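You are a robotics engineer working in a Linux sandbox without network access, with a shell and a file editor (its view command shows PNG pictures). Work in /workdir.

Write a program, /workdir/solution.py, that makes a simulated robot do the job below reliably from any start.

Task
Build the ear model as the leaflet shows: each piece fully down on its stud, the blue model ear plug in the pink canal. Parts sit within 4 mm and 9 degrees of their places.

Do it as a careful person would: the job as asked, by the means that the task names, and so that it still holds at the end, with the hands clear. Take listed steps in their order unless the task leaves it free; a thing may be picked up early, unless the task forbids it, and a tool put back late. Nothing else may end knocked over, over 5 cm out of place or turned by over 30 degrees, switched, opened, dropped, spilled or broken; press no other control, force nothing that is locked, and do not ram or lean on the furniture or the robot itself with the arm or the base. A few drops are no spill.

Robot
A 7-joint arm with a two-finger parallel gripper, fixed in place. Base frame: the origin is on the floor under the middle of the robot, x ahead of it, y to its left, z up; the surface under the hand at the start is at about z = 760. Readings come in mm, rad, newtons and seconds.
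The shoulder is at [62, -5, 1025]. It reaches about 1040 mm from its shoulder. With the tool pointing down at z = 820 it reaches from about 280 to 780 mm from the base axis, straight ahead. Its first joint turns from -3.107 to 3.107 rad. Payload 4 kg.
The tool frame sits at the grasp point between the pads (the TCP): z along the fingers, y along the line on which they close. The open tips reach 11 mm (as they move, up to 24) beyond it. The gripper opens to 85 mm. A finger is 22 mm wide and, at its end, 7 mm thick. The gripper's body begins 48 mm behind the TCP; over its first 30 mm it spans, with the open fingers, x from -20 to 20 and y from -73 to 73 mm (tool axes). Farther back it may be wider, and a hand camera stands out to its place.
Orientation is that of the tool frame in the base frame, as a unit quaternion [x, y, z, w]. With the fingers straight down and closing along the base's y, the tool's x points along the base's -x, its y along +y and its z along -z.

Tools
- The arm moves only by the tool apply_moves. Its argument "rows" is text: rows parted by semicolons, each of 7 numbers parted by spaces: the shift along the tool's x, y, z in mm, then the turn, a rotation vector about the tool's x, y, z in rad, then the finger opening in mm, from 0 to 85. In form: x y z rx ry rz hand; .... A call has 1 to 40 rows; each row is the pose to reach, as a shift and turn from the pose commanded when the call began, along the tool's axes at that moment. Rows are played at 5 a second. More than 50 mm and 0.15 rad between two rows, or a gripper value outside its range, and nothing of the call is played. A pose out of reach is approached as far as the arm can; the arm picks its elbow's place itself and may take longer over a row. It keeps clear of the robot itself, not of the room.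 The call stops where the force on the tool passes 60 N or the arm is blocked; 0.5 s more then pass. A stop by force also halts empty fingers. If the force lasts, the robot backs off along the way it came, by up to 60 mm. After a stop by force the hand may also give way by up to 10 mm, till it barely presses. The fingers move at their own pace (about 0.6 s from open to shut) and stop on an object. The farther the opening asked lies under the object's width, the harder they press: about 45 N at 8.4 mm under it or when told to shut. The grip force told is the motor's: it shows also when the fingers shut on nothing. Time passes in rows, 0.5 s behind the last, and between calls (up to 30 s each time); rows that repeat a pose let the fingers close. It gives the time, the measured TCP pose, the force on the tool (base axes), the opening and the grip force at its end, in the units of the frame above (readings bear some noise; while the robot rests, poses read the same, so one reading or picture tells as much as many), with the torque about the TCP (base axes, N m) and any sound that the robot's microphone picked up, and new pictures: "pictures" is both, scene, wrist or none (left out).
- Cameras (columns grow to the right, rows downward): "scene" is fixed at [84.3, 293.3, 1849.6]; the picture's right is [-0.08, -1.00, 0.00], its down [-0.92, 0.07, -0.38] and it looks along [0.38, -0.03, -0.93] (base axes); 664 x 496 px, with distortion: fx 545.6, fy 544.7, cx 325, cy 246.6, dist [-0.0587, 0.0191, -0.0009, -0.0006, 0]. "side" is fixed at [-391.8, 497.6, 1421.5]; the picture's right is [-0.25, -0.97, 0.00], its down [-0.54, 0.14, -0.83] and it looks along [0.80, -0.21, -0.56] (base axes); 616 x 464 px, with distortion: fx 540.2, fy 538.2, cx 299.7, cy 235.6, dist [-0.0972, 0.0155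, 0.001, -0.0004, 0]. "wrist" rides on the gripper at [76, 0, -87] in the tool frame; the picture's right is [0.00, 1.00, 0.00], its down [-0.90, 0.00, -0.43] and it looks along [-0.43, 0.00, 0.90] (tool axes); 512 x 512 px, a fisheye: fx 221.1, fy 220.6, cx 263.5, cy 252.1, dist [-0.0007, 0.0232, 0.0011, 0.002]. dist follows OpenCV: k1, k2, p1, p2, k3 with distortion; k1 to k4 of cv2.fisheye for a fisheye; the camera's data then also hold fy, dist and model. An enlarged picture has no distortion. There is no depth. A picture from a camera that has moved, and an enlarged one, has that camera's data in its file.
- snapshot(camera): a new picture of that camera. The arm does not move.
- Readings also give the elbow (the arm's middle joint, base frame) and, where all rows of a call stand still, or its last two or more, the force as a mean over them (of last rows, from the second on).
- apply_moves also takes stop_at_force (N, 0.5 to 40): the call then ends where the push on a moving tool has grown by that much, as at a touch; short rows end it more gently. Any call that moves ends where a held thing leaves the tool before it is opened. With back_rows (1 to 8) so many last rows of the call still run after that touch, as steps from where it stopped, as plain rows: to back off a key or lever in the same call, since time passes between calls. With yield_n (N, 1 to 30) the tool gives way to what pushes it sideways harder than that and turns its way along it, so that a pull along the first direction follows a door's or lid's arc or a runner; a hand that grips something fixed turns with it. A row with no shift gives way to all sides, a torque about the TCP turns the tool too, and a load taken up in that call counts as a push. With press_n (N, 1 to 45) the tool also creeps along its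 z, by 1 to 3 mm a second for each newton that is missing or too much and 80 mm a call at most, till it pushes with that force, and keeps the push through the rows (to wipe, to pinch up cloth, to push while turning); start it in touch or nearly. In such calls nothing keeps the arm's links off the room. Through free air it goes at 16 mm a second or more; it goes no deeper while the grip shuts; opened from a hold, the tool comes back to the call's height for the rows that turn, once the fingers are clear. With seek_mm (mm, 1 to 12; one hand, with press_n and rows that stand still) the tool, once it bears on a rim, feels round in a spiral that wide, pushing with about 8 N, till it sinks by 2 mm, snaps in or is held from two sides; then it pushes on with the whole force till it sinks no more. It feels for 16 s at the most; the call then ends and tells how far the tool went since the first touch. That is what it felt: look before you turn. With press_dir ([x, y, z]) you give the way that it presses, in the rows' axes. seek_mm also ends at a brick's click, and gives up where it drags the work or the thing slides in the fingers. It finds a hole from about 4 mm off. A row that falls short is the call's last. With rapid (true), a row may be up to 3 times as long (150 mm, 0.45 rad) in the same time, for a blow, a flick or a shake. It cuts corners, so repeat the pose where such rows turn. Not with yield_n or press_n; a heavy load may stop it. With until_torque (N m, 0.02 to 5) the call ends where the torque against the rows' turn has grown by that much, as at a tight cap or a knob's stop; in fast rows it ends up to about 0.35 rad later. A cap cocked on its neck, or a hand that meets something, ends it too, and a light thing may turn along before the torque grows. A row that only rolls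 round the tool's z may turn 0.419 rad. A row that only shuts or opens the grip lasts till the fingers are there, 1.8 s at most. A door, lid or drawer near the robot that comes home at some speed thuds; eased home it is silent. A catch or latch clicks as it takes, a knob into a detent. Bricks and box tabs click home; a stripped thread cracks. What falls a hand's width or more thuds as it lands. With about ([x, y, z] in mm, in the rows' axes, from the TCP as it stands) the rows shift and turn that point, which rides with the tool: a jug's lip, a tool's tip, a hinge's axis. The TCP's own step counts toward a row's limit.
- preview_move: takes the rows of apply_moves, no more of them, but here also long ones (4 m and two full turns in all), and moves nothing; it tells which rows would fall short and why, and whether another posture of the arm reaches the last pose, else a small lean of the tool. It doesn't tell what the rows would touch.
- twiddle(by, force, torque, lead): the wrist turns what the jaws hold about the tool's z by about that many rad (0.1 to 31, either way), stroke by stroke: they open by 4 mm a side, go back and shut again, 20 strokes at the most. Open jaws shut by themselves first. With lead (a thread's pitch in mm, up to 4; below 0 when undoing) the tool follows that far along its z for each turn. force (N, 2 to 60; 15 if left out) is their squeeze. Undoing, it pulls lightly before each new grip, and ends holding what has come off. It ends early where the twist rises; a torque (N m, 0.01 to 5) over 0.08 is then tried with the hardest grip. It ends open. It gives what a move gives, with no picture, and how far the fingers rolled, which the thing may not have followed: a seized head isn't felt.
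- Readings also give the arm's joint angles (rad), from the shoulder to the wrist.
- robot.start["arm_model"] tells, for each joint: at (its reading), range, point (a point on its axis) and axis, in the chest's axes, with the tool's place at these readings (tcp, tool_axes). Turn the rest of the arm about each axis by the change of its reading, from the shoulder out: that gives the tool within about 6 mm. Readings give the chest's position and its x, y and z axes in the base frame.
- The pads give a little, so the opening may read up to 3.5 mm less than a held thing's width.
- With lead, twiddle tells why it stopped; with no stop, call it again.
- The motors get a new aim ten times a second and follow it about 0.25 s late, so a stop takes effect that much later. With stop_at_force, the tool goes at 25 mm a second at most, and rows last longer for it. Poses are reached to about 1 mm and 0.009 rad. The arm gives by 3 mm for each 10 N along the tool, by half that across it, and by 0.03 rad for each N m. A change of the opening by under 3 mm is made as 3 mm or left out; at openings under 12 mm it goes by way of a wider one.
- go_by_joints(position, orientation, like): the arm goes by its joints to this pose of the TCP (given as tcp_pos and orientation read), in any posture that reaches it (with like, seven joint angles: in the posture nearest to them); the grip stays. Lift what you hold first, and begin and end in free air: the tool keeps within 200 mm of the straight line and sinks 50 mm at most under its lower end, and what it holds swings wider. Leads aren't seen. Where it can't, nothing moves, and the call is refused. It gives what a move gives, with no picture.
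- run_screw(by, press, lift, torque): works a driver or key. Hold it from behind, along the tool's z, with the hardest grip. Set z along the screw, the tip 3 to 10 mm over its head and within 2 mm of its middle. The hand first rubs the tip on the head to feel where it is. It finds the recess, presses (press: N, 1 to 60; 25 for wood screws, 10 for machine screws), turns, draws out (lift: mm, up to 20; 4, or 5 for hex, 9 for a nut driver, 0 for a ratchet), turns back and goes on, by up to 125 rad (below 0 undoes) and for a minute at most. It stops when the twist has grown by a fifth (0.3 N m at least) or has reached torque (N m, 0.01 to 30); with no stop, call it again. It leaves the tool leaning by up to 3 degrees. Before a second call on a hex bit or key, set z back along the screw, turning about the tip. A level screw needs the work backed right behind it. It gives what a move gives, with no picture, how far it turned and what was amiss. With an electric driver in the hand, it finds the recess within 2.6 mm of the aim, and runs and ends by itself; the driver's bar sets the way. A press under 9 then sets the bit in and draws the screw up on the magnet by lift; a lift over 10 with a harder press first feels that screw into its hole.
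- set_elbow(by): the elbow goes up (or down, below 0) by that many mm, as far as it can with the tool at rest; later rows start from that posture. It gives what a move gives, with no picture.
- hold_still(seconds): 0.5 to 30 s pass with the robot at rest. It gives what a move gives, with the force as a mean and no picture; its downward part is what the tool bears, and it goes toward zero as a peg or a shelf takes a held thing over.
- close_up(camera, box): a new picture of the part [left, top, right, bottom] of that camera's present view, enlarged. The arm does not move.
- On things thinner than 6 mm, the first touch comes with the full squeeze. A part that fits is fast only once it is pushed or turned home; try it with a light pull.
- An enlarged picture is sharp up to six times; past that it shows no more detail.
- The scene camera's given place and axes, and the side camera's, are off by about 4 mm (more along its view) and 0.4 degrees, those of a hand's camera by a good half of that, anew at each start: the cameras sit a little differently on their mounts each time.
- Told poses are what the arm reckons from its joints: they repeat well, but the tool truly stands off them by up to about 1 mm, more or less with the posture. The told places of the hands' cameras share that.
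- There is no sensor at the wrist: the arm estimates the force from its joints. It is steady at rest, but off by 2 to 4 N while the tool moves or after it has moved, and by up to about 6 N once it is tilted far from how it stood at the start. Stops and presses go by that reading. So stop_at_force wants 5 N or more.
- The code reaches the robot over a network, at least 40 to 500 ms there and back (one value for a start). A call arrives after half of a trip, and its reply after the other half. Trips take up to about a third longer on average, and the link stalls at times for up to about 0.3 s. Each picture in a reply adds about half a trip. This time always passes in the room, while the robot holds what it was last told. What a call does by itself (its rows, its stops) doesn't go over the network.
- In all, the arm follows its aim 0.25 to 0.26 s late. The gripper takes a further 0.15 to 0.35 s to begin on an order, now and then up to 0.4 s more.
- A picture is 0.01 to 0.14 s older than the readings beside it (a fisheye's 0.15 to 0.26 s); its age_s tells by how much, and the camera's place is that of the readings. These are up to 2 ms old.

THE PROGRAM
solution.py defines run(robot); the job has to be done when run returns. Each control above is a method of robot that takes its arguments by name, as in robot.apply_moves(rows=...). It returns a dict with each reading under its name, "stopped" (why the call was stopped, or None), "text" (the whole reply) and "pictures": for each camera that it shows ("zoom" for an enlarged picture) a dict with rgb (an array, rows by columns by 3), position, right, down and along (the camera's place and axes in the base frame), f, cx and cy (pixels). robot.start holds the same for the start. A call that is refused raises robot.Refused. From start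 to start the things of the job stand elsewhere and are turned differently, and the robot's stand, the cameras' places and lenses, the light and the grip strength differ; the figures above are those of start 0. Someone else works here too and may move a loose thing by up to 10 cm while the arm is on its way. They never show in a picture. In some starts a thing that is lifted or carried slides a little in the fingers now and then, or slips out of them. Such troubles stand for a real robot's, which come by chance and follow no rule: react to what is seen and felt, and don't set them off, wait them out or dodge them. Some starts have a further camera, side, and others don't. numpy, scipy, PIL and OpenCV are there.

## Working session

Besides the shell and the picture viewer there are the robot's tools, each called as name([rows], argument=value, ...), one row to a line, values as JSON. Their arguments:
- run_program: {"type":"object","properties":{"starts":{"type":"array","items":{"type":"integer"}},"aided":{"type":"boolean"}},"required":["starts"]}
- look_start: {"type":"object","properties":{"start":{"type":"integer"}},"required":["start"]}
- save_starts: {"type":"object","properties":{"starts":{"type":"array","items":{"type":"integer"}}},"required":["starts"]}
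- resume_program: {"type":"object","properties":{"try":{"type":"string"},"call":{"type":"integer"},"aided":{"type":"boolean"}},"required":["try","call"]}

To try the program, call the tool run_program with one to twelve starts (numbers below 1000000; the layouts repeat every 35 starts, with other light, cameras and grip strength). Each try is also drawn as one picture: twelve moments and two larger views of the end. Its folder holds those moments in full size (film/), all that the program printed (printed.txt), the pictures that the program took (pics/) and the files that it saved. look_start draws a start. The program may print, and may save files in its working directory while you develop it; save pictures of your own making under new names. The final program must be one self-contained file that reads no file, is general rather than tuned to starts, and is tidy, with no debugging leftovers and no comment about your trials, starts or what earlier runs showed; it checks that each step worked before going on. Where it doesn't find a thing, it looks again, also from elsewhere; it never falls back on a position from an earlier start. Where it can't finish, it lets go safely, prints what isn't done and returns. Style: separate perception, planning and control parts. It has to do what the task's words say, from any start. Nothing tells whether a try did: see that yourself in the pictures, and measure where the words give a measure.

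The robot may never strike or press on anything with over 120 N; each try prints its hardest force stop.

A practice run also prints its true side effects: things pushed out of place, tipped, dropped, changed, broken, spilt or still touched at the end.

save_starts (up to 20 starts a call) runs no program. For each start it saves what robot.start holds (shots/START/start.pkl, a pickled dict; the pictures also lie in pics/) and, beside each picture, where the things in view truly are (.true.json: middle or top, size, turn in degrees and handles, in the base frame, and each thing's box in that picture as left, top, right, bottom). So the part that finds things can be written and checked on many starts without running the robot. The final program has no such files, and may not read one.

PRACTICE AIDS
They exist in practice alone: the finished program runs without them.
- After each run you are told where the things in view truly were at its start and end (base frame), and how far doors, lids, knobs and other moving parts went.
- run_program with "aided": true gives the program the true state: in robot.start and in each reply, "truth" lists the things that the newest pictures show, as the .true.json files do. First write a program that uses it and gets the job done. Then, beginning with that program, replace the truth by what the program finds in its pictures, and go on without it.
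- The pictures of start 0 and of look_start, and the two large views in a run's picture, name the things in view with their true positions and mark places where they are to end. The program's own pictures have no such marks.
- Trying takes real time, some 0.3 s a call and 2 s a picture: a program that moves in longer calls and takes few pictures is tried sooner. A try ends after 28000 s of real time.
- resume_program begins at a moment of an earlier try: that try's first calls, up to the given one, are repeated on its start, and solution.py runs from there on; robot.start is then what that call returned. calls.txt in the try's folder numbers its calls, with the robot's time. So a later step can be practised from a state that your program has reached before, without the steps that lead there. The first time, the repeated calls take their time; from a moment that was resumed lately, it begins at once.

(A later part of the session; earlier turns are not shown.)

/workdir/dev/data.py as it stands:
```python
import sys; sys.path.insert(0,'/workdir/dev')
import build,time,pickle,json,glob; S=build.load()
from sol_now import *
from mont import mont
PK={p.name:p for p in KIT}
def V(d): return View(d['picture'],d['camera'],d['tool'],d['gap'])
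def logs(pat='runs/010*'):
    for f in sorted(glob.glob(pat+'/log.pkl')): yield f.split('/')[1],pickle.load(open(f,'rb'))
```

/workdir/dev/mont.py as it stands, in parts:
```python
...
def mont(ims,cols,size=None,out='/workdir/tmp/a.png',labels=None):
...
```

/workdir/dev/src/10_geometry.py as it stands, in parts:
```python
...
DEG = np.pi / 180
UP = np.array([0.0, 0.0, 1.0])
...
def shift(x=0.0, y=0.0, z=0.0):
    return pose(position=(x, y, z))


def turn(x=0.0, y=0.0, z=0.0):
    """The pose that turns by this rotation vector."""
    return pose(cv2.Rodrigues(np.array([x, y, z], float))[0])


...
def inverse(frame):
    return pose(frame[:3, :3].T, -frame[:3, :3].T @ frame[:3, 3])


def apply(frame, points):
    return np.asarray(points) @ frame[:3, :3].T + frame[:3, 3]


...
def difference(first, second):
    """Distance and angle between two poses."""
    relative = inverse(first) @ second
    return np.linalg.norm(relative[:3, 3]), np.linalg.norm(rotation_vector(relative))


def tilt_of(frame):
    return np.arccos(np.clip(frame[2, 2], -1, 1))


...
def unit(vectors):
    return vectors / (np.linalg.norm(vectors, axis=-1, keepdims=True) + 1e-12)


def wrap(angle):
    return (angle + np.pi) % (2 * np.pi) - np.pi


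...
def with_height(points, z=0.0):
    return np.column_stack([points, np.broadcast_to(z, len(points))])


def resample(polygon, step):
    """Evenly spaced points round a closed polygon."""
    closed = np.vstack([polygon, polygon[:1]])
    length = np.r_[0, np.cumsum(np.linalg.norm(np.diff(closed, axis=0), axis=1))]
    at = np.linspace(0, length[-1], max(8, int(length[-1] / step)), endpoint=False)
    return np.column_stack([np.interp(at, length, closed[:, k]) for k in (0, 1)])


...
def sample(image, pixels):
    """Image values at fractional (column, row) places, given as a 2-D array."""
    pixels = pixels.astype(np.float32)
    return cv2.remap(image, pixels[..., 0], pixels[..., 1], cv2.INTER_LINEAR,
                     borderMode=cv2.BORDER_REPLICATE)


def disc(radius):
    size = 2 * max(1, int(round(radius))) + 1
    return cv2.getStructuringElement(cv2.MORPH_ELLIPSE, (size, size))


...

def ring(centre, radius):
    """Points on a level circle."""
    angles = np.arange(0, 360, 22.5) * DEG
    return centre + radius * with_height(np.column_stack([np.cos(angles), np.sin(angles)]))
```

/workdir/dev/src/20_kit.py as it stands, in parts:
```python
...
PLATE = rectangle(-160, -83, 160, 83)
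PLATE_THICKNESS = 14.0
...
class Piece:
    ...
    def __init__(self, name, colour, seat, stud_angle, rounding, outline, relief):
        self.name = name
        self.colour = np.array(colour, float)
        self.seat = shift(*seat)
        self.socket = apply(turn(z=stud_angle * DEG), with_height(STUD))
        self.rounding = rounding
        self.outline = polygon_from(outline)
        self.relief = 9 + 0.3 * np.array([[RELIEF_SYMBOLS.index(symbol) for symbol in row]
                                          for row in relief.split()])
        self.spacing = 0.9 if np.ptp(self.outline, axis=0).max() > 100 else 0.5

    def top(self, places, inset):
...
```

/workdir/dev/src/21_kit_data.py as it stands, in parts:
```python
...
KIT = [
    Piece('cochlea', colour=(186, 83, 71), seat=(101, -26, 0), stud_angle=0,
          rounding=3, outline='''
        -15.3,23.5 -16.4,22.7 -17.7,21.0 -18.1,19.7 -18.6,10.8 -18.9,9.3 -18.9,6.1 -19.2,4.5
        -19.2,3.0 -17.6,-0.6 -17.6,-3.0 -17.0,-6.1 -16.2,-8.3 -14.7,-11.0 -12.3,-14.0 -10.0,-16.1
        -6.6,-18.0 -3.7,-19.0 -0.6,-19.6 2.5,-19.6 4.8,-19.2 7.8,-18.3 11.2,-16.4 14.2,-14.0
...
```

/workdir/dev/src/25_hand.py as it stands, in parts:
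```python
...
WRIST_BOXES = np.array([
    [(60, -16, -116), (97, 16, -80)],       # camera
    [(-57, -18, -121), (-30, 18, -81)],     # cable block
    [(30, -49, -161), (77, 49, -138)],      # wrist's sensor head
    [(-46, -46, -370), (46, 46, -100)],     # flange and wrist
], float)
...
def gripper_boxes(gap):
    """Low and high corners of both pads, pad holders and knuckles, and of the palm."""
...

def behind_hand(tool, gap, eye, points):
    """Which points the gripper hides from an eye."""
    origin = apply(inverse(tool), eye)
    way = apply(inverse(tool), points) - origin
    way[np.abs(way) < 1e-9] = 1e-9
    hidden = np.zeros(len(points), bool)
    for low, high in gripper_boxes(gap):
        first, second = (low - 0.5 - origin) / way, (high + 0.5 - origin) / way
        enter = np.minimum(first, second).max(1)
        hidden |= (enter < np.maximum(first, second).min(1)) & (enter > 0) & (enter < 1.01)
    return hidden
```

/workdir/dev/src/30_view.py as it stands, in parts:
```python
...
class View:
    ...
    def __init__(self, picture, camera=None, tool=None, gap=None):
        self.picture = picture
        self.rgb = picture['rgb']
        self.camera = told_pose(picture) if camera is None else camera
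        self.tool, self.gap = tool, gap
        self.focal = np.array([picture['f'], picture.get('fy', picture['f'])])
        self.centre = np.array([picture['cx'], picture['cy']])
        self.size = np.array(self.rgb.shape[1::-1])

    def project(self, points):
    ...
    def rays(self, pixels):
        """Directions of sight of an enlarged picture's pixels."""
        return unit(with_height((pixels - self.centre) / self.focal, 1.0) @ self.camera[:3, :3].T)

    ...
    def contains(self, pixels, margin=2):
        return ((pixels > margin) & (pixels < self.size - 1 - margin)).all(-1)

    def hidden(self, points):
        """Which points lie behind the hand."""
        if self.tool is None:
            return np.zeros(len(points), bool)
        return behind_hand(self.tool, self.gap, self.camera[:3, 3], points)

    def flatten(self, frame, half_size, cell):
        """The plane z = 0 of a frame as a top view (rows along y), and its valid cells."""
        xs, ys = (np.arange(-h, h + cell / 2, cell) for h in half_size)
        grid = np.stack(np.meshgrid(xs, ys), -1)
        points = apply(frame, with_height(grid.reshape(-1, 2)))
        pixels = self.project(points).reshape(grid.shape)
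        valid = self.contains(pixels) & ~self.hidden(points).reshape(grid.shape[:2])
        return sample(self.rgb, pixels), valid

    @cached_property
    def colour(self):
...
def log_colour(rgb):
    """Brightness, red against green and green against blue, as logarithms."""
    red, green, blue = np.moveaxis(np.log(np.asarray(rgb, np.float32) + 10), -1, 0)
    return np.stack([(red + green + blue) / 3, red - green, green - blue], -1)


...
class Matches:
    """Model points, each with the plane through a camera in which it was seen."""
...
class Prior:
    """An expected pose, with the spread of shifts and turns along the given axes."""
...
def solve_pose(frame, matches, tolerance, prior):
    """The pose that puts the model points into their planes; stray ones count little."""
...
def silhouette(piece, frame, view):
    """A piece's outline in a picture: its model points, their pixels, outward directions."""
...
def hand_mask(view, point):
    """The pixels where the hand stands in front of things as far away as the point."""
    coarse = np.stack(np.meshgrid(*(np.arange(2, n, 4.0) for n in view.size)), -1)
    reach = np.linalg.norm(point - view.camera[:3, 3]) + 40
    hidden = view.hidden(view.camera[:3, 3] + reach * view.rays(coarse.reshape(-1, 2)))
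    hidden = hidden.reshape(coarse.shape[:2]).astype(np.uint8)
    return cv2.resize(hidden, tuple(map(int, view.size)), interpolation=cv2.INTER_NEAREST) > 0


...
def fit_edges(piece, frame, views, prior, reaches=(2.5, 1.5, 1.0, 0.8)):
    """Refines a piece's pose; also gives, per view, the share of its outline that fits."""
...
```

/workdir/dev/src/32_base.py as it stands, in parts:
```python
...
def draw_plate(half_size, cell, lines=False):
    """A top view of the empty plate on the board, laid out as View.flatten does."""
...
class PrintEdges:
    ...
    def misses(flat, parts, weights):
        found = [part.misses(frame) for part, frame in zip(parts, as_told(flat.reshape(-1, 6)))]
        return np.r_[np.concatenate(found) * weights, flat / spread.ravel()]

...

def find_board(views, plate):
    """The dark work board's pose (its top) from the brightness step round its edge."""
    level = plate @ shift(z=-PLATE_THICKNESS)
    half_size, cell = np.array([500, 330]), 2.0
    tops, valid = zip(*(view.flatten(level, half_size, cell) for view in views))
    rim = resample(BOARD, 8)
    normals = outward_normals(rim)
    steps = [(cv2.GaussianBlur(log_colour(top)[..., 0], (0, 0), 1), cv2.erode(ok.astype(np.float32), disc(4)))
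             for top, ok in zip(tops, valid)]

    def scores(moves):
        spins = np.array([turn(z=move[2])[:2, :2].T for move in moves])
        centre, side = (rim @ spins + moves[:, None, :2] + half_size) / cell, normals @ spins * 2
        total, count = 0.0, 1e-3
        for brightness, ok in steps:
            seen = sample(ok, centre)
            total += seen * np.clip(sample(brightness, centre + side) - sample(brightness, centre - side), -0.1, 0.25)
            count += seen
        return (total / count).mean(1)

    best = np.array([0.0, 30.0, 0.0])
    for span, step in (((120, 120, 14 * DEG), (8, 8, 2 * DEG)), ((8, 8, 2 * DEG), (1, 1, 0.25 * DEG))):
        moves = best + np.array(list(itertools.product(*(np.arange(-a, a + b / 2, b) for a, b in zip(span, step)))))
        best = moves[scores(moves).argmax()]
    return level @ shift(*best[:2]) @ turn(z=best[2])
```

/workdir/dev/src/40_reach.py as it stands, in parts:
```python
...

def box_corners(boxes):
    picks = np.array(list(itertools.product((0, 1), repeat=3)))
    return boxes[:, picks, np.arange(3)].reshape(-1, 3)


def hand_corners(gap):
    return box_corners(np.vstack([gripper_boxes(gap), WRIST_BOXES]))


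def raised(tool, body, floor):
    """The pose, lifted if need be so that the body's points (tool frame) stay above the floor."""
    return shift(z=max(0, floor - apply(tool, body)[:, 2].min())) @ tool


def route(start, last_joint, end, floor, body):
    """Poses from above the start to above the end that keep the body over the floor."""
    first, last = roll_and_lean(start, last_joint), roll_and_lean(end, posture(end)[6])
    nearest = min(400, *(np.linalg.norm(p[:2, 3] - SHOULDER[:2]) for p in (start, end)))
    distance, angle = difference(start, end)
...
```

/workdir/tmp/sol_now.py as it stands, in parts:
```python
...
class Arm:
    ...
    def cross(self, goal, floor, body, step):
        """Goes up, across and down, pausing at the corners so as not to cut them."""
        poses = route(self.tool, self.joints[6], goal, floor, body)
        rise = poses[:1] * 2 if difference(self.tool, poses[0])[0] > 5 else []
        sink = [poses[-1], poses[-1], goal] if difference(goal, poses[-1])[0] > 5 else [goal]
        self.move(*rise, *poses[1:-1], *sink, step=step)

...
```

View /workdir/tmp/a.png

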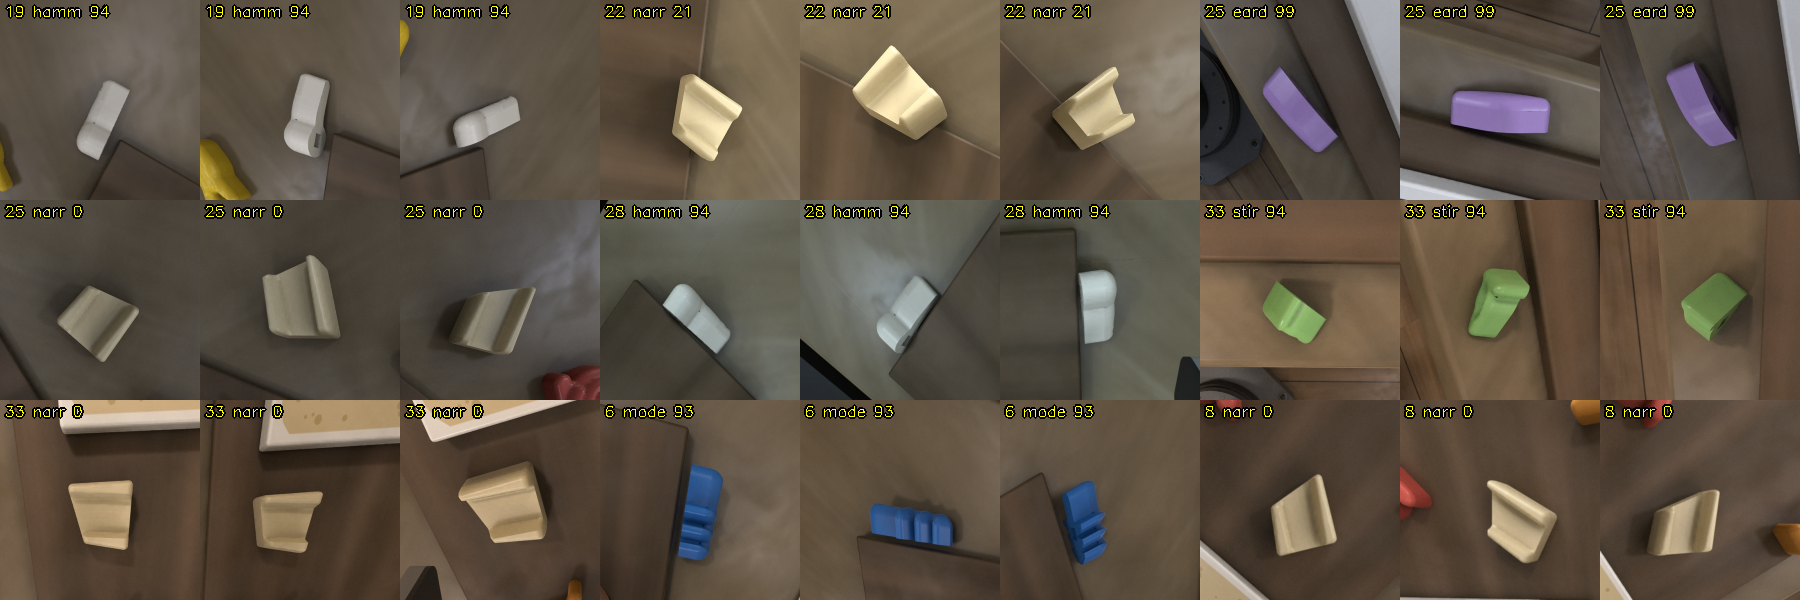

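```bash
cd /workdir && python - <<'E'
s=open('dev/src/25_hand.py').read()
s=s[:s.index("\n\ndef behind_hand")]+'''

def box_corners(boxes):
    picks = np.array(list(itertools.product((0, 1), repeat=3)))
    return boxes[:, picks, np.arange(3)].reshape(-1, 3)


def hand_boxes(gap):
    return np.vstack([gripper_boxes(gap), WRIST_BOXES])


def hand_corners(gap):
    return box_corners(hand_boxes(gap))


def behind_hand(tool, gap, eye, points):
    return behind_boxes(tool, gripper_boxes(gap) + [[-0.5], [0.5]], eye, points)
'''
open('dev/src/25_hand.py','w').write(s)
open('dev/src/10_geometry.py','a').write('''

def behind_boxes(frame, boxes, eye, points):
    """Which points are hidden from an eye by boxes, given by low and high corners in a frame."""
    origin = apply(inverse(frame), eye)
    way = apply(inverse(frame), points) - origin
    way[np.abs(way) < 1e-9] = 1e-9
    hidden = np.zeros(len(points), bool)
    for low, high in boxes:
        first, second = (low - origin) / way, (high - origin) / way
        enter = np.minimum(first, second).max(1)
        hidden |= (enter < np.maximum(first, second).min(1)) & (enter > 0) & (enter < 1)
    return hidden


def box_distances(boxes, points):
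    """Each point's distance from the nearest box; below zero inside one."""
    excess = np.maximum(boxes[:, None, 0] - points, points - boxes[:, None, 1])
    return (np.linalg.norm(np.maximum(excess, 0), axis=2) + np.minimum(excess.max(2), 0)).min(0)
''')
s=open('dev/src/40_reach.py').read()
a=s.index("def box_corners"); b=s.index("def raised")
open('dev/src/40_reach.py','w').write(s[:a]+s[b:])
s=open('dev/src/30_view.py').read()
s=s.replace('''        self.tool, self.gap = tool, gap
''','''        self.tool, self.gap = tool, gap
        self.screens = []
''')
s=s.replace('''        """Which points lie behind the hand."""
        if self.tool is None:
            return np.zeros(len(points), bool)
        return behind_hand(self.tool, self.gap, self.camera[:3, 3], points)
''','''        """Which points lie behind the hand or behind a screen (a frame with boxes)."""
        hidden = np.zeros(len(points), bool)
        if self.tool is not None:
            hidden |= behind_hand(self.tool, self.gap, self.camera[:3, 3], points)
        for frame, boxes in self.screens:
            hidden |= behind_boxes(frame, boxes, self.camera[:3, 3], points)
        return hidden
''')
s=s.replace('''    hidden = view.hidden(view.camera[:3, 3] + reach * view.rays(coarse.reshape(-1, 2)))
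''','''    eye = view.camera[:3, 3]
    hidden = behind_hand(view.tool, view.gap, eye, eye + reach * view.rays(coarse.reshape(-1, 2)))
''')
s=s.replace('''        valid = self.contains(pixels) & ~self.hidden(points).reshape(grid.shape[:2])
''','''        valid = self.contains(pixels)
        if self.tool is not None:
            valid &= ~behind_hand(self.tool, self.gap, self.camera[:3, 3], points).reshape(valid.shape)
''')
open('dev/src/30_view.py','w').write(s)
s=open('dev/src/32_base.py').read()
s=s.replace('''def find_board(''','''def colour_cast(views, plate):
    """What the light and the camera add to a true colour, judged by the plate's print."""
    half_size = np.array([160, 84])
    printed = log_colour(draw_plate(half_size, 2.0))
    tops = [view.flatten(plate, half_size, 2.0) for view in views]
    return np.median(np.vstack([(log_colour(top) - printed)[valid] for top, valid in tops]), axis=0)


def find_board(''')
open('dev/src/32_base.py','w').write(s)
E
cat > dev/src/34_pieces.py <<'E'


# ======================================================================
# Perception: the pieces
# ======================================================================

TABLE_COLOUR = (129, 114, 91)


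@dataclass
class Sighting:
    """A patch of a piece's colour: its rim on a level plane, as seen from an eye."""
    rim: np.ndarray
    place: np.ndarray
    eye: np.ndarray
    score: float


class TopView:
    """A view laid flat at the height of lying pieces, in true colours."""

    def __init__(self, view, cast, plate, centre, radius, cell):
        self.view, self.radius, self.cell = view, radius, cell
        self.frame = shift(centre[0], centre[1], plate[2, 3] - 6)
        top, self.valid = view.flatten(self.frame, (radius, radius), cell)
        self.colours = cv2.GaussianBlur(log_colour(top), (0, 0), 0.8) - cast.astype(np.float32)
        self.printed = np.zeros_like(self.valid)
        self.on_plate = self.region(apply(plate, with_height(PLATE * 1.01)))
        if self.on_plate.any():
            self.on_plate |= self.region(apply(plate, with_height(PLATE, -PLATE_THICKNESS)))
            self.printed = self.like_print(plate) & self.on_plate

    def cells(self, points):
        """Where points show in this view."""
        eye = self.view.camera[:3, 3]
        places = eye + (points - eye) * ((self.frame[2, 3] - eye[2]) / (points[:, 2:] - eye[2]))
        return (places[:, :2] - self.frame[:2, 3] + self.radius) / self.cell

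    def places(self, cells):
        return apply(self.frame, with_height(np.atleast_2d(cells) * self.cell - self.radius))

    def region(self, rim):
        return cv2.fillPoly(np.zeros(self.valid.shape, np.uint8), [np.round(self.cells(rim)).astype(np.int32)], 1) > 0

    def like_print(self, plate):
        """The cells whose hue is that of the plate's print at their place, or next to it."""
        half_size = np.array([170, 93])
        corners = self.cells(apply(plate, with_height(PLATE))).astype(np.float32)
        warp = cv2.getPerspectiveTransform((PLATE + half_size).astype(np.float32), corners)
        drawing = log_colour(cv2.warpPerspective(draw_plate(half_size, 1.0), warp, self.valid.shape))
        near = disc(2.5 / self.cell)
        excess = np.maximum(self.colours - cv2.dilate(drawing, near), cv2.erode(drawing, near) - self.colours)
        return (excess[..., 1:] < (0.07, 0.12)).all(-1)

    def unlikeness(self, piece):
        """How far each cell's colour is from the piece's, in units of its usual spread."""
        wanted = log_colour(piece.colour)
        apart = np.linalg.norm((wanted - log_colour(TABLE_COLOUR))[1:])
        away = self.colours - wanted
        light = np.maximum(away[..., 0] / 0.45, -away[..., 0] / min(0.2 + 1.5 * apart, 0.6))
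        hue = np.linalg.norm(away[..., 1:], axis=-1) / (0.035 + 0.14 * apart)
        return np.hypot(light, hue)

    def sightings(self, piece, ignored=None):
        """The patches that may be the piece, the best first."""
        unlikeness = np.minimum(self.unlikeness(piece), 5)
        usable = self.valid & ~self.printed if ignored is None else self.valid & ~self.printed & ~ignored
        found = []
        for level in (0.9, 1.3, 1.8, 2.4):
            mask = ((unlikeness < level) & usable).astype(np.uint8)
            mask = cv2.morphologyEx(mask, cv2.MORPH_CLOSE, disc(1.2 / self.cell))
            mask = cv2.morphologyEx(mask, cv2.MORPH_OPEN, disc(1.2 / self.cell))
            for contour in cv2.findContours(mask, cv2.RETR_EXTERNAL, cv2.CHAIN_APPROX_NONE)[0]:
                if 0.2 < cv2.contourArea(contour) * self.cell ** 2 / piece.area < 3.5:
                    found.append(self.judge(piece, contour, unlikeness))
        best = []
        for sighting in sorted(found, key=lambda s: -s.score):
            if sighting.score > 0.03 and all(np.linalg.norm(sighting.place - b.place) > 20 for b in best):
                best.append(sighting)
        return best

    def judge(self, piece, contour, unlikeness):
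        """Scores a patch by its size, colour, sharp rim, and the bare top round it."""
        patch = cv2.fillPoly(np.zeros(self.valid.shape, np.uint8), [contour], 1)
        beyond = cv2.distanceTransform(1 - patch, cv2.DIST_L2, 3) * self.cell
        inside, rim, round_it = patch > 0, (beyond > 1) & (beyond < 3.5), (beyond > 4) & (beyond < 16)
        moments = cv2.moments(contour)
        area = moments['m00'] * self.cell ** 2 / piece.area
        length = 2 * cv2.minEnclosingCircle(contour)[1] * self.cell / piece.length
        size = np.exp(-(np.log(area / np.clip(area, 0.9, 1.9)) / 0.45) ** 2
                      - (np.log(length / np.clip(length, 0.95, 1.3)) / 0.22) ** 2)
        typical = np.median(unlikeness[inside])
        sharp = np.clip((np.percentile(unlikeness[rim], 30) - typical) / 1.2, 0, 1) if rim.any() else 0
        bare = (np.abs(self.colours - log_colour(TABLE_COLOUR) + (0.35, 0, 0)) < (0.62, 0.15, 0.17)).all(-1)
        lying = np.clip(2.2 * np.mean((bare | self.on_plate)[round_it]) - 0.8, 0, 1)
        whole = 1.0 if self.valid[rim].all() and not patch[[0, -1]].any() and not patch[:, [0, -1]].any() else 0.3
        return Sighting(self.places(contour[:, 0]), self.places(np.array([moments['m10'], moments['m01']]) / moments['m00'])[0],
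                        self.view.camera[:3, 3], size * sharp * lying * whole * np.exp(-(typical / 1.6) ** 2))


def bounding_planes(sightings):
    """Planes through the eyes that touch the patches all round: normals and levels."""
    ways = ring(np.zeros(3), 1.0, 24)
    normals, levels = [], []
    for sighting in sightings:
        touching = sighting.rim[(sighting.rim @ ways.T).argmax(0)]
        normals.append(unit(np.cross(touching - sighting.eye, np.cross(UP, ways))))
        levels.append(normals[-1] @ sighting.eye)
    return np.vstack(normals), np.concatenate(levels)


def rough_poses(piece, sightings, count=8):
    """Distinct poses in which the piece's hull fills the sighted patches well."""
    normals, levels = bounding_planes(sightings)
    rests = piece.rests + [turn(z=way) @ turn(x=20 * DEG) @ turn(z=-way) for way in np.arange(0, 360, 60) * DEG]
    trials = []
    for rest in rests:
        turns = np.array([turn(z=yaw) @ rest for yaw in np.arange(0, 360, 10) * DEG])
        room = levels - (normals @ turns[:, :3, :3] @ piece.corners.T).max(2)
        places = room @ np.linalg.pinv(normals).T
        errors = np.abs(room - places @ normals.T).mean(1)
        dips = np.flatnonzero((errors <= np.roll(errors, 1)) & (errors <= np.roll(errors, -1)))
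        trials += [shift(*places[k]) @ turns[k] for k in dips[np.argsort(errors[dips])[:4]]]
    refined = []
    for frame in trials:
        prior = Prior(frame, (10, 10, 10, 0.15, 0.15, 0.3), np.eye(3))
        for tolerance in (3.0, 2.0, 1.5):
            touching = piece.corners[(normals @ frame[:3, :3] @ piece.corners.T).argmax(1)]
            matches = Matches(touching, normals, levels, np.ones(len(levels)))
            frame = solve_pose(frame, matches, tolerance, prior)
        refined.append((np.abs(matches.misses(frame)).mean() + 0.15 * (tilt_of(frame) > 45 * DEG), frame))
    refined.sort(key=lambda entry: entry[0])
    distinct = []
    for error, frame in refined:
        if error < refined[0][0] + 0.6 and all(difference(frame, other)[1] > 14 * DEG for other in distinct):
            distinct.append(frame)
    return distinct[:count]


def socket_evidence(piece, frame, views):
    """Above 0 if a dark socket shows where this pose turns it to a camera; below 0 if not."""
    votes = []
    for view in views:
        if unit(view.camera[:3, 3] - frame[:3, 3]) @ frame[:3, 2] < -0.25:
            mouth, lip = (apply(frame, with_height(resample(piece.socket[:, :2] * size, 1.0))) for size in (0.5, 1.55))
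            if not view.hidden(mouth).any():
                dark, light = (np.median(sample(view.colour, view.project(p)[None])[0, :, 0]) for p in (mouth, lip))
                votes.append(np.clip((light - dark - 0.1) / 0.1, -1, 1))
    return np.mean(votes) if votes else 0.0


def locate(piece, views, sightings):
    """The pose of a loose piece from close views, and the share of its outline that fits."""
    results = []
    for rough in rough_poses(piece, sightings):
        frame, shares = fit_edges(piece, rough, views, Prior(rough, (3, 3, 3, 0.1, 0.1, 0.1), np.eye(3)))
        merit = shares.mean() + 0.08 * socket_evidence(piece, frame, views) + 0.04 * (tilt_of(frame) < 45 * DEG)
        results.append((merit, shares.mean(), frame))
    results.sort(key=lambda entry: -entry[0])
    DEBUG[:] = results
    return results[0][2], results[0][1]
DEBUG = []
E
python - <<'E'
s=open('/workdir/dev/src/10_geometry.py').read()
s=s.replace("def ring(centre, radius):","def ring(centre, radius, count=16):").replace("angles = np.arange(0, 360, 22.5) * DEG","angles = np.arange(count) * 2 * np.pi / count")
open('/workdir/dev/src/10_geometry.py','w').write(s)
s=open('/workdir/dev/src/20_kit.py').read()
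s=s.replace('''        self.spacing = 0.9 if np.ptp(self.outline, axis=0).max() > 100 else 0.5
''','''        self.area = cv2.contourArea(self.outline.astype(np.float32))
        self.length = 2 * cv2.minEnclosingCircle(self.outline.astype(np.float32))[1]
        self.spacing = 0.9 if self.length > 100 else 0.5
''')
open('/workdir/dev/src/20_kit.py','w').write(s)
E
cat > dev/t_sight.py <<'E'
import sys; sys.path.insert(0,'/workdir/dev')
from data import *
for n,L in logs():
    plate=L['plate']; cast=colour_cast([V(d) for d in L['calib']],plate); t0=time.time(); R={p.name:[] for p in KIT}
    for d in L['survey']:
        v=V(d); tv=TopView(v,cast,plate,v.camera[:3,3],260,1.25)
        for p in KIT: R[p.name]+=tv.sightings(p)
    o=n[4:]+' '
    for p in KIT:
        c=np.array(L['truth'][p.name]['centre'][:2]); good=[s for s in R[p.name] if np.linalg.norm(s.place[:2]-c)<25]; bad=[s for s in R[p.name] if np.linalg.norm(s.place[:2]-c)>=25]
        o+=f"{p.name[:2]} {max([s.score for s in good],default=0):.2f}"+(f"/{max(s.score for s in bad):.2f}@{np.round(apply(inverse(plate),max(bad,key=lambda s:s.score).place)[:2])}" if bad else '')+' '
    print(o,round(time.time()-t0,1))
E
OMP_NUM_THREADS=1 python dev/t_sight.py
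cat > dev/t_loc.py <<'E'
import sys; sys.path.insert(0,'/workdir/dev')
from data import *
ims=[]; lab=[]
for n,L in logs():
    plate=L['plate']; cast=colour_cast([V(d) for d in L['calib']],plate)
    for k,ds in L['close'].items():
        p=PK[k]; t=L['truth'][k]; views=[V(d) for d in ds]; t0=time.time(); Sg=[]
        if len(sys.argv)>1 and not eval(sys.argv[1]): continue
        for v in views:
            v.screens=[(L['board'],np.array([[(-335,-150,-8),(335,150,-1.5)]]))]
            s=TopView(v,cast,plate,t['centre'],p.radius+30,.6).sightings(p); Sg+=s[:1]
        if len(Sg)<2: print(n,k,'no sightings',len(Sg)); continue
        F,sh=locate(p,views,Sg); c=apply(F,(p.corners.min(0)+p.corners.max(0))/2)
        alt=[r for r in DEBUG if difference(r[2],F)[1]>.25 and not('wide' in k and difference(r[2]@turn(z=np.pi),F)[1]<.25)]
        print(f"{n[9:]:2} {k[:6]} sh {sh:.2f} merit {DEBUG[0][0]:.2f} alt {alt[0][0] if alt else 0:.2f} sight {min(s.score for s in Sg):.2f} d {np.round(c-t['centre'],1)} tilt {tilt_of(F)/DEG:.1f}/{t['tilt']} dyaw {wrap(np.arctan2(F[1,0],F[0,0])-t['yaw']*DEG)/DEG:.1f} {time.time()-t0:.1f}s")
        if t['tilt']>40 or sh<.7:
          for v in views:
            im=v.rgb[...,::-1].copy(); px=silhouette(p,F,v)[1]
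            for q in px: cv2.circle(im,tuple(np.round(q).astype(int)),1,(0,0,255) if 'coch' not in k else (0,255,0),-1)
            x0,y0=(px.min(0)-20).clip(0).astype(int); x1,y1=(px.max(0)+20).astype(int); ims.append(im[y0:y1,x0:x1]); lab.append(n[9:])
if ims: mont(ims,6,(250,250),labels=lab)
E
rm -f tmp/a.png; OMP_NUM_THREADS=1 python dev/t_loc.py
```

```text
start19 co 0.94 ba 0.92 th 0.80 ne 0.91 st 0.94 an 0.89 ha 0.98/0.14@[-263.  298.] ea 0.96 na 0.95 wi 0.96/0.03@[ 217. -113.] ou 0.91 mo 0.86  3.0
start22 co 0.93 ba 0.90 th 0.97 ne 0.83 st 0.87 an 0.91 ha 0.97/0.07@[-46.  40.] ea 0.95 na 0.77 wi 0.92 ou 0.87/0.03@[245. -53.] mo 0.76  3.0
start25 co 0.93 ba 0.90 th 0.84 ne 0.83 st 0.90 an 0.85 ha 0.97/0.10@[-185. -132.] ea 0.98 na 0.95 wi 0.95 ou 0.88 mo 0.86  2.7
start28 co 0.96 ba 0.91 th 0.94 ne 0.87 st 0.91 an 0.27 ha 0.95/0.28@[112. 266.] ea 0.92 na 0.96 wi 0.94 ou 0.92/0.03@[248.  29.] mo 0.88  3.2
start33 co 0.94 ba 0.91 th 0.85/0.03@[-218.  -16.] ne 0.77 st 0.87 an 0.84 ha 0.93/0.17@[-262.  309.] ea 0.97 na 0.21 wi 0.92 ou 0.89 mo 0.86  2.9
start6 co 0.92 ba 0.90 th 0.94 ne 0.92 st 0.90 an 0.85 ha 0.96/0.05@[-346.  251.] ea 0.97 na 0.72 wi 0.96 ou 0.85/0.13@[-523.  142.] mo 0.82  2.9
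start8 co 0.93 ba 0.90 th 0.97 ne 0.82 st 0.90 an 0.92 ha 0.97/0.25@[-64.  41.] ea 0.98 na 0.95 wi 0.90 ou 0.91 mo 0.83  2.9
19 balanc sh 0.71 merit 0.75 alt 0.54 sight 0.86 d [-0.7 -0.1 -2. ] tilt 7.4/8 dyaw 0.2 2.2s
19 anvil  sh 0.83 merit 0.87 alt 0.00 sight 0.82 d [ 0.6 -0.5 -2.4] tilt 2.1/0 dyaw 1.3 1.5s
19 hammer sh 0.63 merit 0.63 alt 0.48 sight 0.93 d [ 0.4  0.4 -1.9] tilt 89.8/94 dyaw -23.5 1.5s
19 eardru sh 0.86 merit 0.90 alt 0.79 sight 0.92 d [-0.2 -0.2 -1.7] tilt 1.6/0 dyaw 0.4 1.5s
19 wide c sh 0.70 merit 0.74 alt 0.72 sight 0.71 d [-0.  -0.  -3.7] tilt 11.8/0 dyaw 0.5 2.1s
19 outer  sh 0.77 merit 0.81 alt 0.58 sight 0.27 d [-0.6  0.3 -0.4] tilt 4.9/0 dyaw -0.0 0.9s
19 model  sh 0.68 merit 0.72 alt 0.59 sight 0.79 d [ 0.1  0.4 -1.9] tilt 4.9/0 dyaw 0.5 1.7s
22 cochle sh 0.90 merit 0.94 alt 0.74 sight 0.86 d [-2.   0.2 -1.6] tilt 17.3/18 dyaw 0.3 1.8s
22 throat sh 0.97 merit 1.01 alt 0.37 sight 0.79 d [-0.7  0.8 -1.3] tilt 0.5/0 dyaw 0.2 1.4s
22 stirru sh 0.84 merit 0.88 alt 0.67 sight 0.83 d [-1.4 -0.4 -0.6] tilt 3.3/0 dyaw -0.4 1.5s
22 anvil  sh 0.92 merit 0.96 alt 0.00 sight 0.74 d [-1.7  0.5 -1.5] tilt 0.4/0 dyaw -0.3 1.1s
22 hammer sh 0.86 merit 0.90 alt 0.48 sight 0.14 d [-1.1 -0.4 -0.4] tilt 11.6/12 dyaw 0.2 1.5s
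22 narrow sh 0.62 merit 0.66 alt 0.45 sight 0.46 d [-1.   1.1 -1.4] tilt 22.2/21 dyaw -0.3 1.7s
22 wide c sh 0.88 merit 0.92 alt 0.61 sight 0.82 d [-0.2 -0.1 -0.5] tilt 0.3/0 dyaw -0.7 2.0s
22 outer  sh 0.84 merit 0.88 alt 0.00 sight 0.79 d [-0.4 -0.5 -0.2] tilt 3.1/0 dyaw -0.7 1.0s
22 model  sh 0.88 merit 0.92 alt 0.79 sight 0.82 d [-0.2 -0.2 -1.4] tilt 0.3/0 dyaw 0.0 1.7s
25 cochle sh 0.86 merit 0.90 alt 0.75 sight 0.84 d [ 0.6  1.5 -0.9] tilt 3.1/0 dyaw -0.0 1.7s
25 balanc sh 0.88 merit 0.92 alt 0.29 sight 0.80 d [-0.4 -0.  -1. ] tilt 1.8/0 dyaw 0.2 1.9s
25 nerve sh 0.96 merit 1.00 alt 0.00 sight 0.79 d [ 0.3  0.1 -1.6] tilt 2.0/0 dyaw -0.3 1.2s
25 stirru sh 0.94 merit 0.98 alt 0.67 sight 0.86 d [ 0.3  0.4 -1.1] tilt 1.7/0 dyaw 0.2 1.4s
25 hammer sh 0.56 merit 0.60 alt 0.40 sight 0.13 d [-1.4  0.3  2.1] tilt 8.1/0 dyaw -1.1 1.5s
25 eardru sh 0.86 merit 0.94 alt 0.85 sight 0.93 d [-0.1  1.   0.1] tilt 96.9/99 dyaw 4.3 1.2s
25 narrow sh 0.57 merit 0.61 alt 0.49 sight 0.07 d [ 0.1 -0.5 -2.6] tilt 6.3/0 dyaw -1.0 1.5s
25 model  sh 0.86 merit 0.90 alt 0.80 sight 0.85 d [-0.5  0.7 -2.3] tilt 12.8/13 dyaw -0.3 1.6s
28 balanc sh 0.84 merit 0.88 alt 0.53 sight 0.89 d [ 0.1 -0.1 -2.6] tilt 11.1/13 dyaw 0.1 1.5s
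28 stirru sh 0.96 merit 1.00 alt 0.74 sight 0.89 d [ 1.2 -0.5 -1.1] tilt 1.1/0 dyaw -0.2 1.5s
28 anvil  sh 0.94 merit 0.98 alt 0.00 sight 0.88 d [ 0.1 -0.4 -1.7] tilt 0.9/0 dyaw 0.3 1.2s
28 hammer sh 0.70 merit 0.78 alt 0.56 sight 0.64 d [ 0.2  0.8 -1.2] tilt 92.5/94 dyaw -9.2 1.5s
28 eardru sh 0.78 merit 0.82 alt 0.75 sight 0.88 d [ 0.7 -0.5 -1.2] tilt 0.7/0 dyaw -0.2 1.5s
28 outer  sh 0.84 merit 0.88 alt 0.00 sight 0.28 d [ 0.4  0.4 -1.1] tilt 3.2/0 dyaw -0.2 1.1s
28 model  sh 0.90 merit 0.94 alt 0.80 sight 0.88 d [ 0.4 -0.5 -2.7] tilt 17.5/18 dyaw -0.0 1.7s
33 cochle sh 0.95 merit 0.99 alt 0.77 sight 0.91 d [-1.5  0.3 -2.9] tilt 15.0/15 dyaw 0.4 1.7s
33 stirru sh 0.87 merit 0.87 alt 0.61 sight 0.76 d [-1.6  0.1 -1.7] tilt 93.9/94 dyaw 0.4 1.2s
33 narrow sh 0.79 merit 0.83 alt 0.45 sight 0.64 d [-0.7  0.2 -2. ] tilt 0.0/0 dyaw 0.2 1.2s
33 wide c sh 0.89 merit 0.93 alt 0.66 sight 0.66 d [-0.4 -1.  -1.6] tilt 0.5/0 dyaw 0.1 2.2s
33 outer  sh 0.84 merit 0.88 alt 0.62 sight 0.87 d [-1.9 -0.9 -1.1] tilt 4.4/0 dyaw 0.3 1.0s
33 model  sh 0.85 merit 0.89 alt 0.76 sight 0.80 d [-0.2 -1.1 -2.7] tilt 1.9/0 dyaw 0.4 1.6s
6  throat sh 0.61 merit 0.65 alt 0.51 sight 0.85 d [ 1.1 -0.1  3.6] tilt 21.7/32 dyaw 3.8 1.3s
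6  nerve sh 0.95 merit 0.99 alt 0.00 sight 0.73 d [0.1 0.6 3.5] tilt 0.1/0 dyaw 0.5 1.3s
6  hammer sh 0.93 merit 0.97 alt 0.37 sight 0.70 d [ 0.4 -0.3  4.3] tilt 0.7/0 dyaw -0.2 1.6s
6  eardru sh 0.97 merit 1.01 alt 0.87 sight 0.80 d [-0.5  0.3  5.1] tilt 0.3/0 dyaw -0.2 1.6s
6  wide c sh 0.91 merit 0.95 alt 0.62 sight 0.48 d [ 0.2 -0.   5. ] tilt 0.7/0 dyaw -179.7 2.2s
6  outer  sh 0.81 merit 0.85 alt 0.00 sight 0.82 d [0.1 0.1 5.6] tilt 0.6/0 dyaw -0.2 1.1s
6  model  sh 0.71 merit 0.79 alt 0.74 sight 0.69 d [-0.   0.4  5. ] tilt 88.6/93 dyaw 0.7 1.8s
8  balanc sh 0.94 merit 0.98 alt 0.65 sight 0.81 d [-0.5 -0.1  0.3] tilt 9.9/10 dyaw -0.0 1.9s
8  throat sh 0.94 merit 0.98 alt 0.34 sight 0.87 d [-0.4  0.3 -1. ] tilt 0.8/0 dyaw 0.4 1.4s
8  nerve sh 0.95 merit 0.99 alt 0.00 sight 0.79 d [-0.7 -0.1 -0.8] tilt 0.5/0 dyaw -0.0 1.2s
8  stirru sh 0.96 merit 1.00 alt 0.77 sight 0.76 d [-0.6 -0.2  0.2] tilt 1.2/0 dyaw 0.4 1.6s
8  anvil  sh 0.93 merit 0.97 alt 0.00 sight 0.87 d [ 0.1  0.6 -0.6] tilt 1.0/0 dyaw 0.1 1.3s
8  narrow sh 0.81 merit 0.85 alt 0.43 sight 0.49 d [ 0.1 -0.2  0.3] tilt 1.1/0 dyaw 0.4 1.8s
8  wide c sh 0.90 merit 0.94 alt 0.67 sight 0.76 d [-0.7 -0.1  0.6] tilt 1.7/0 dyaw 0.4 2.2s
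```

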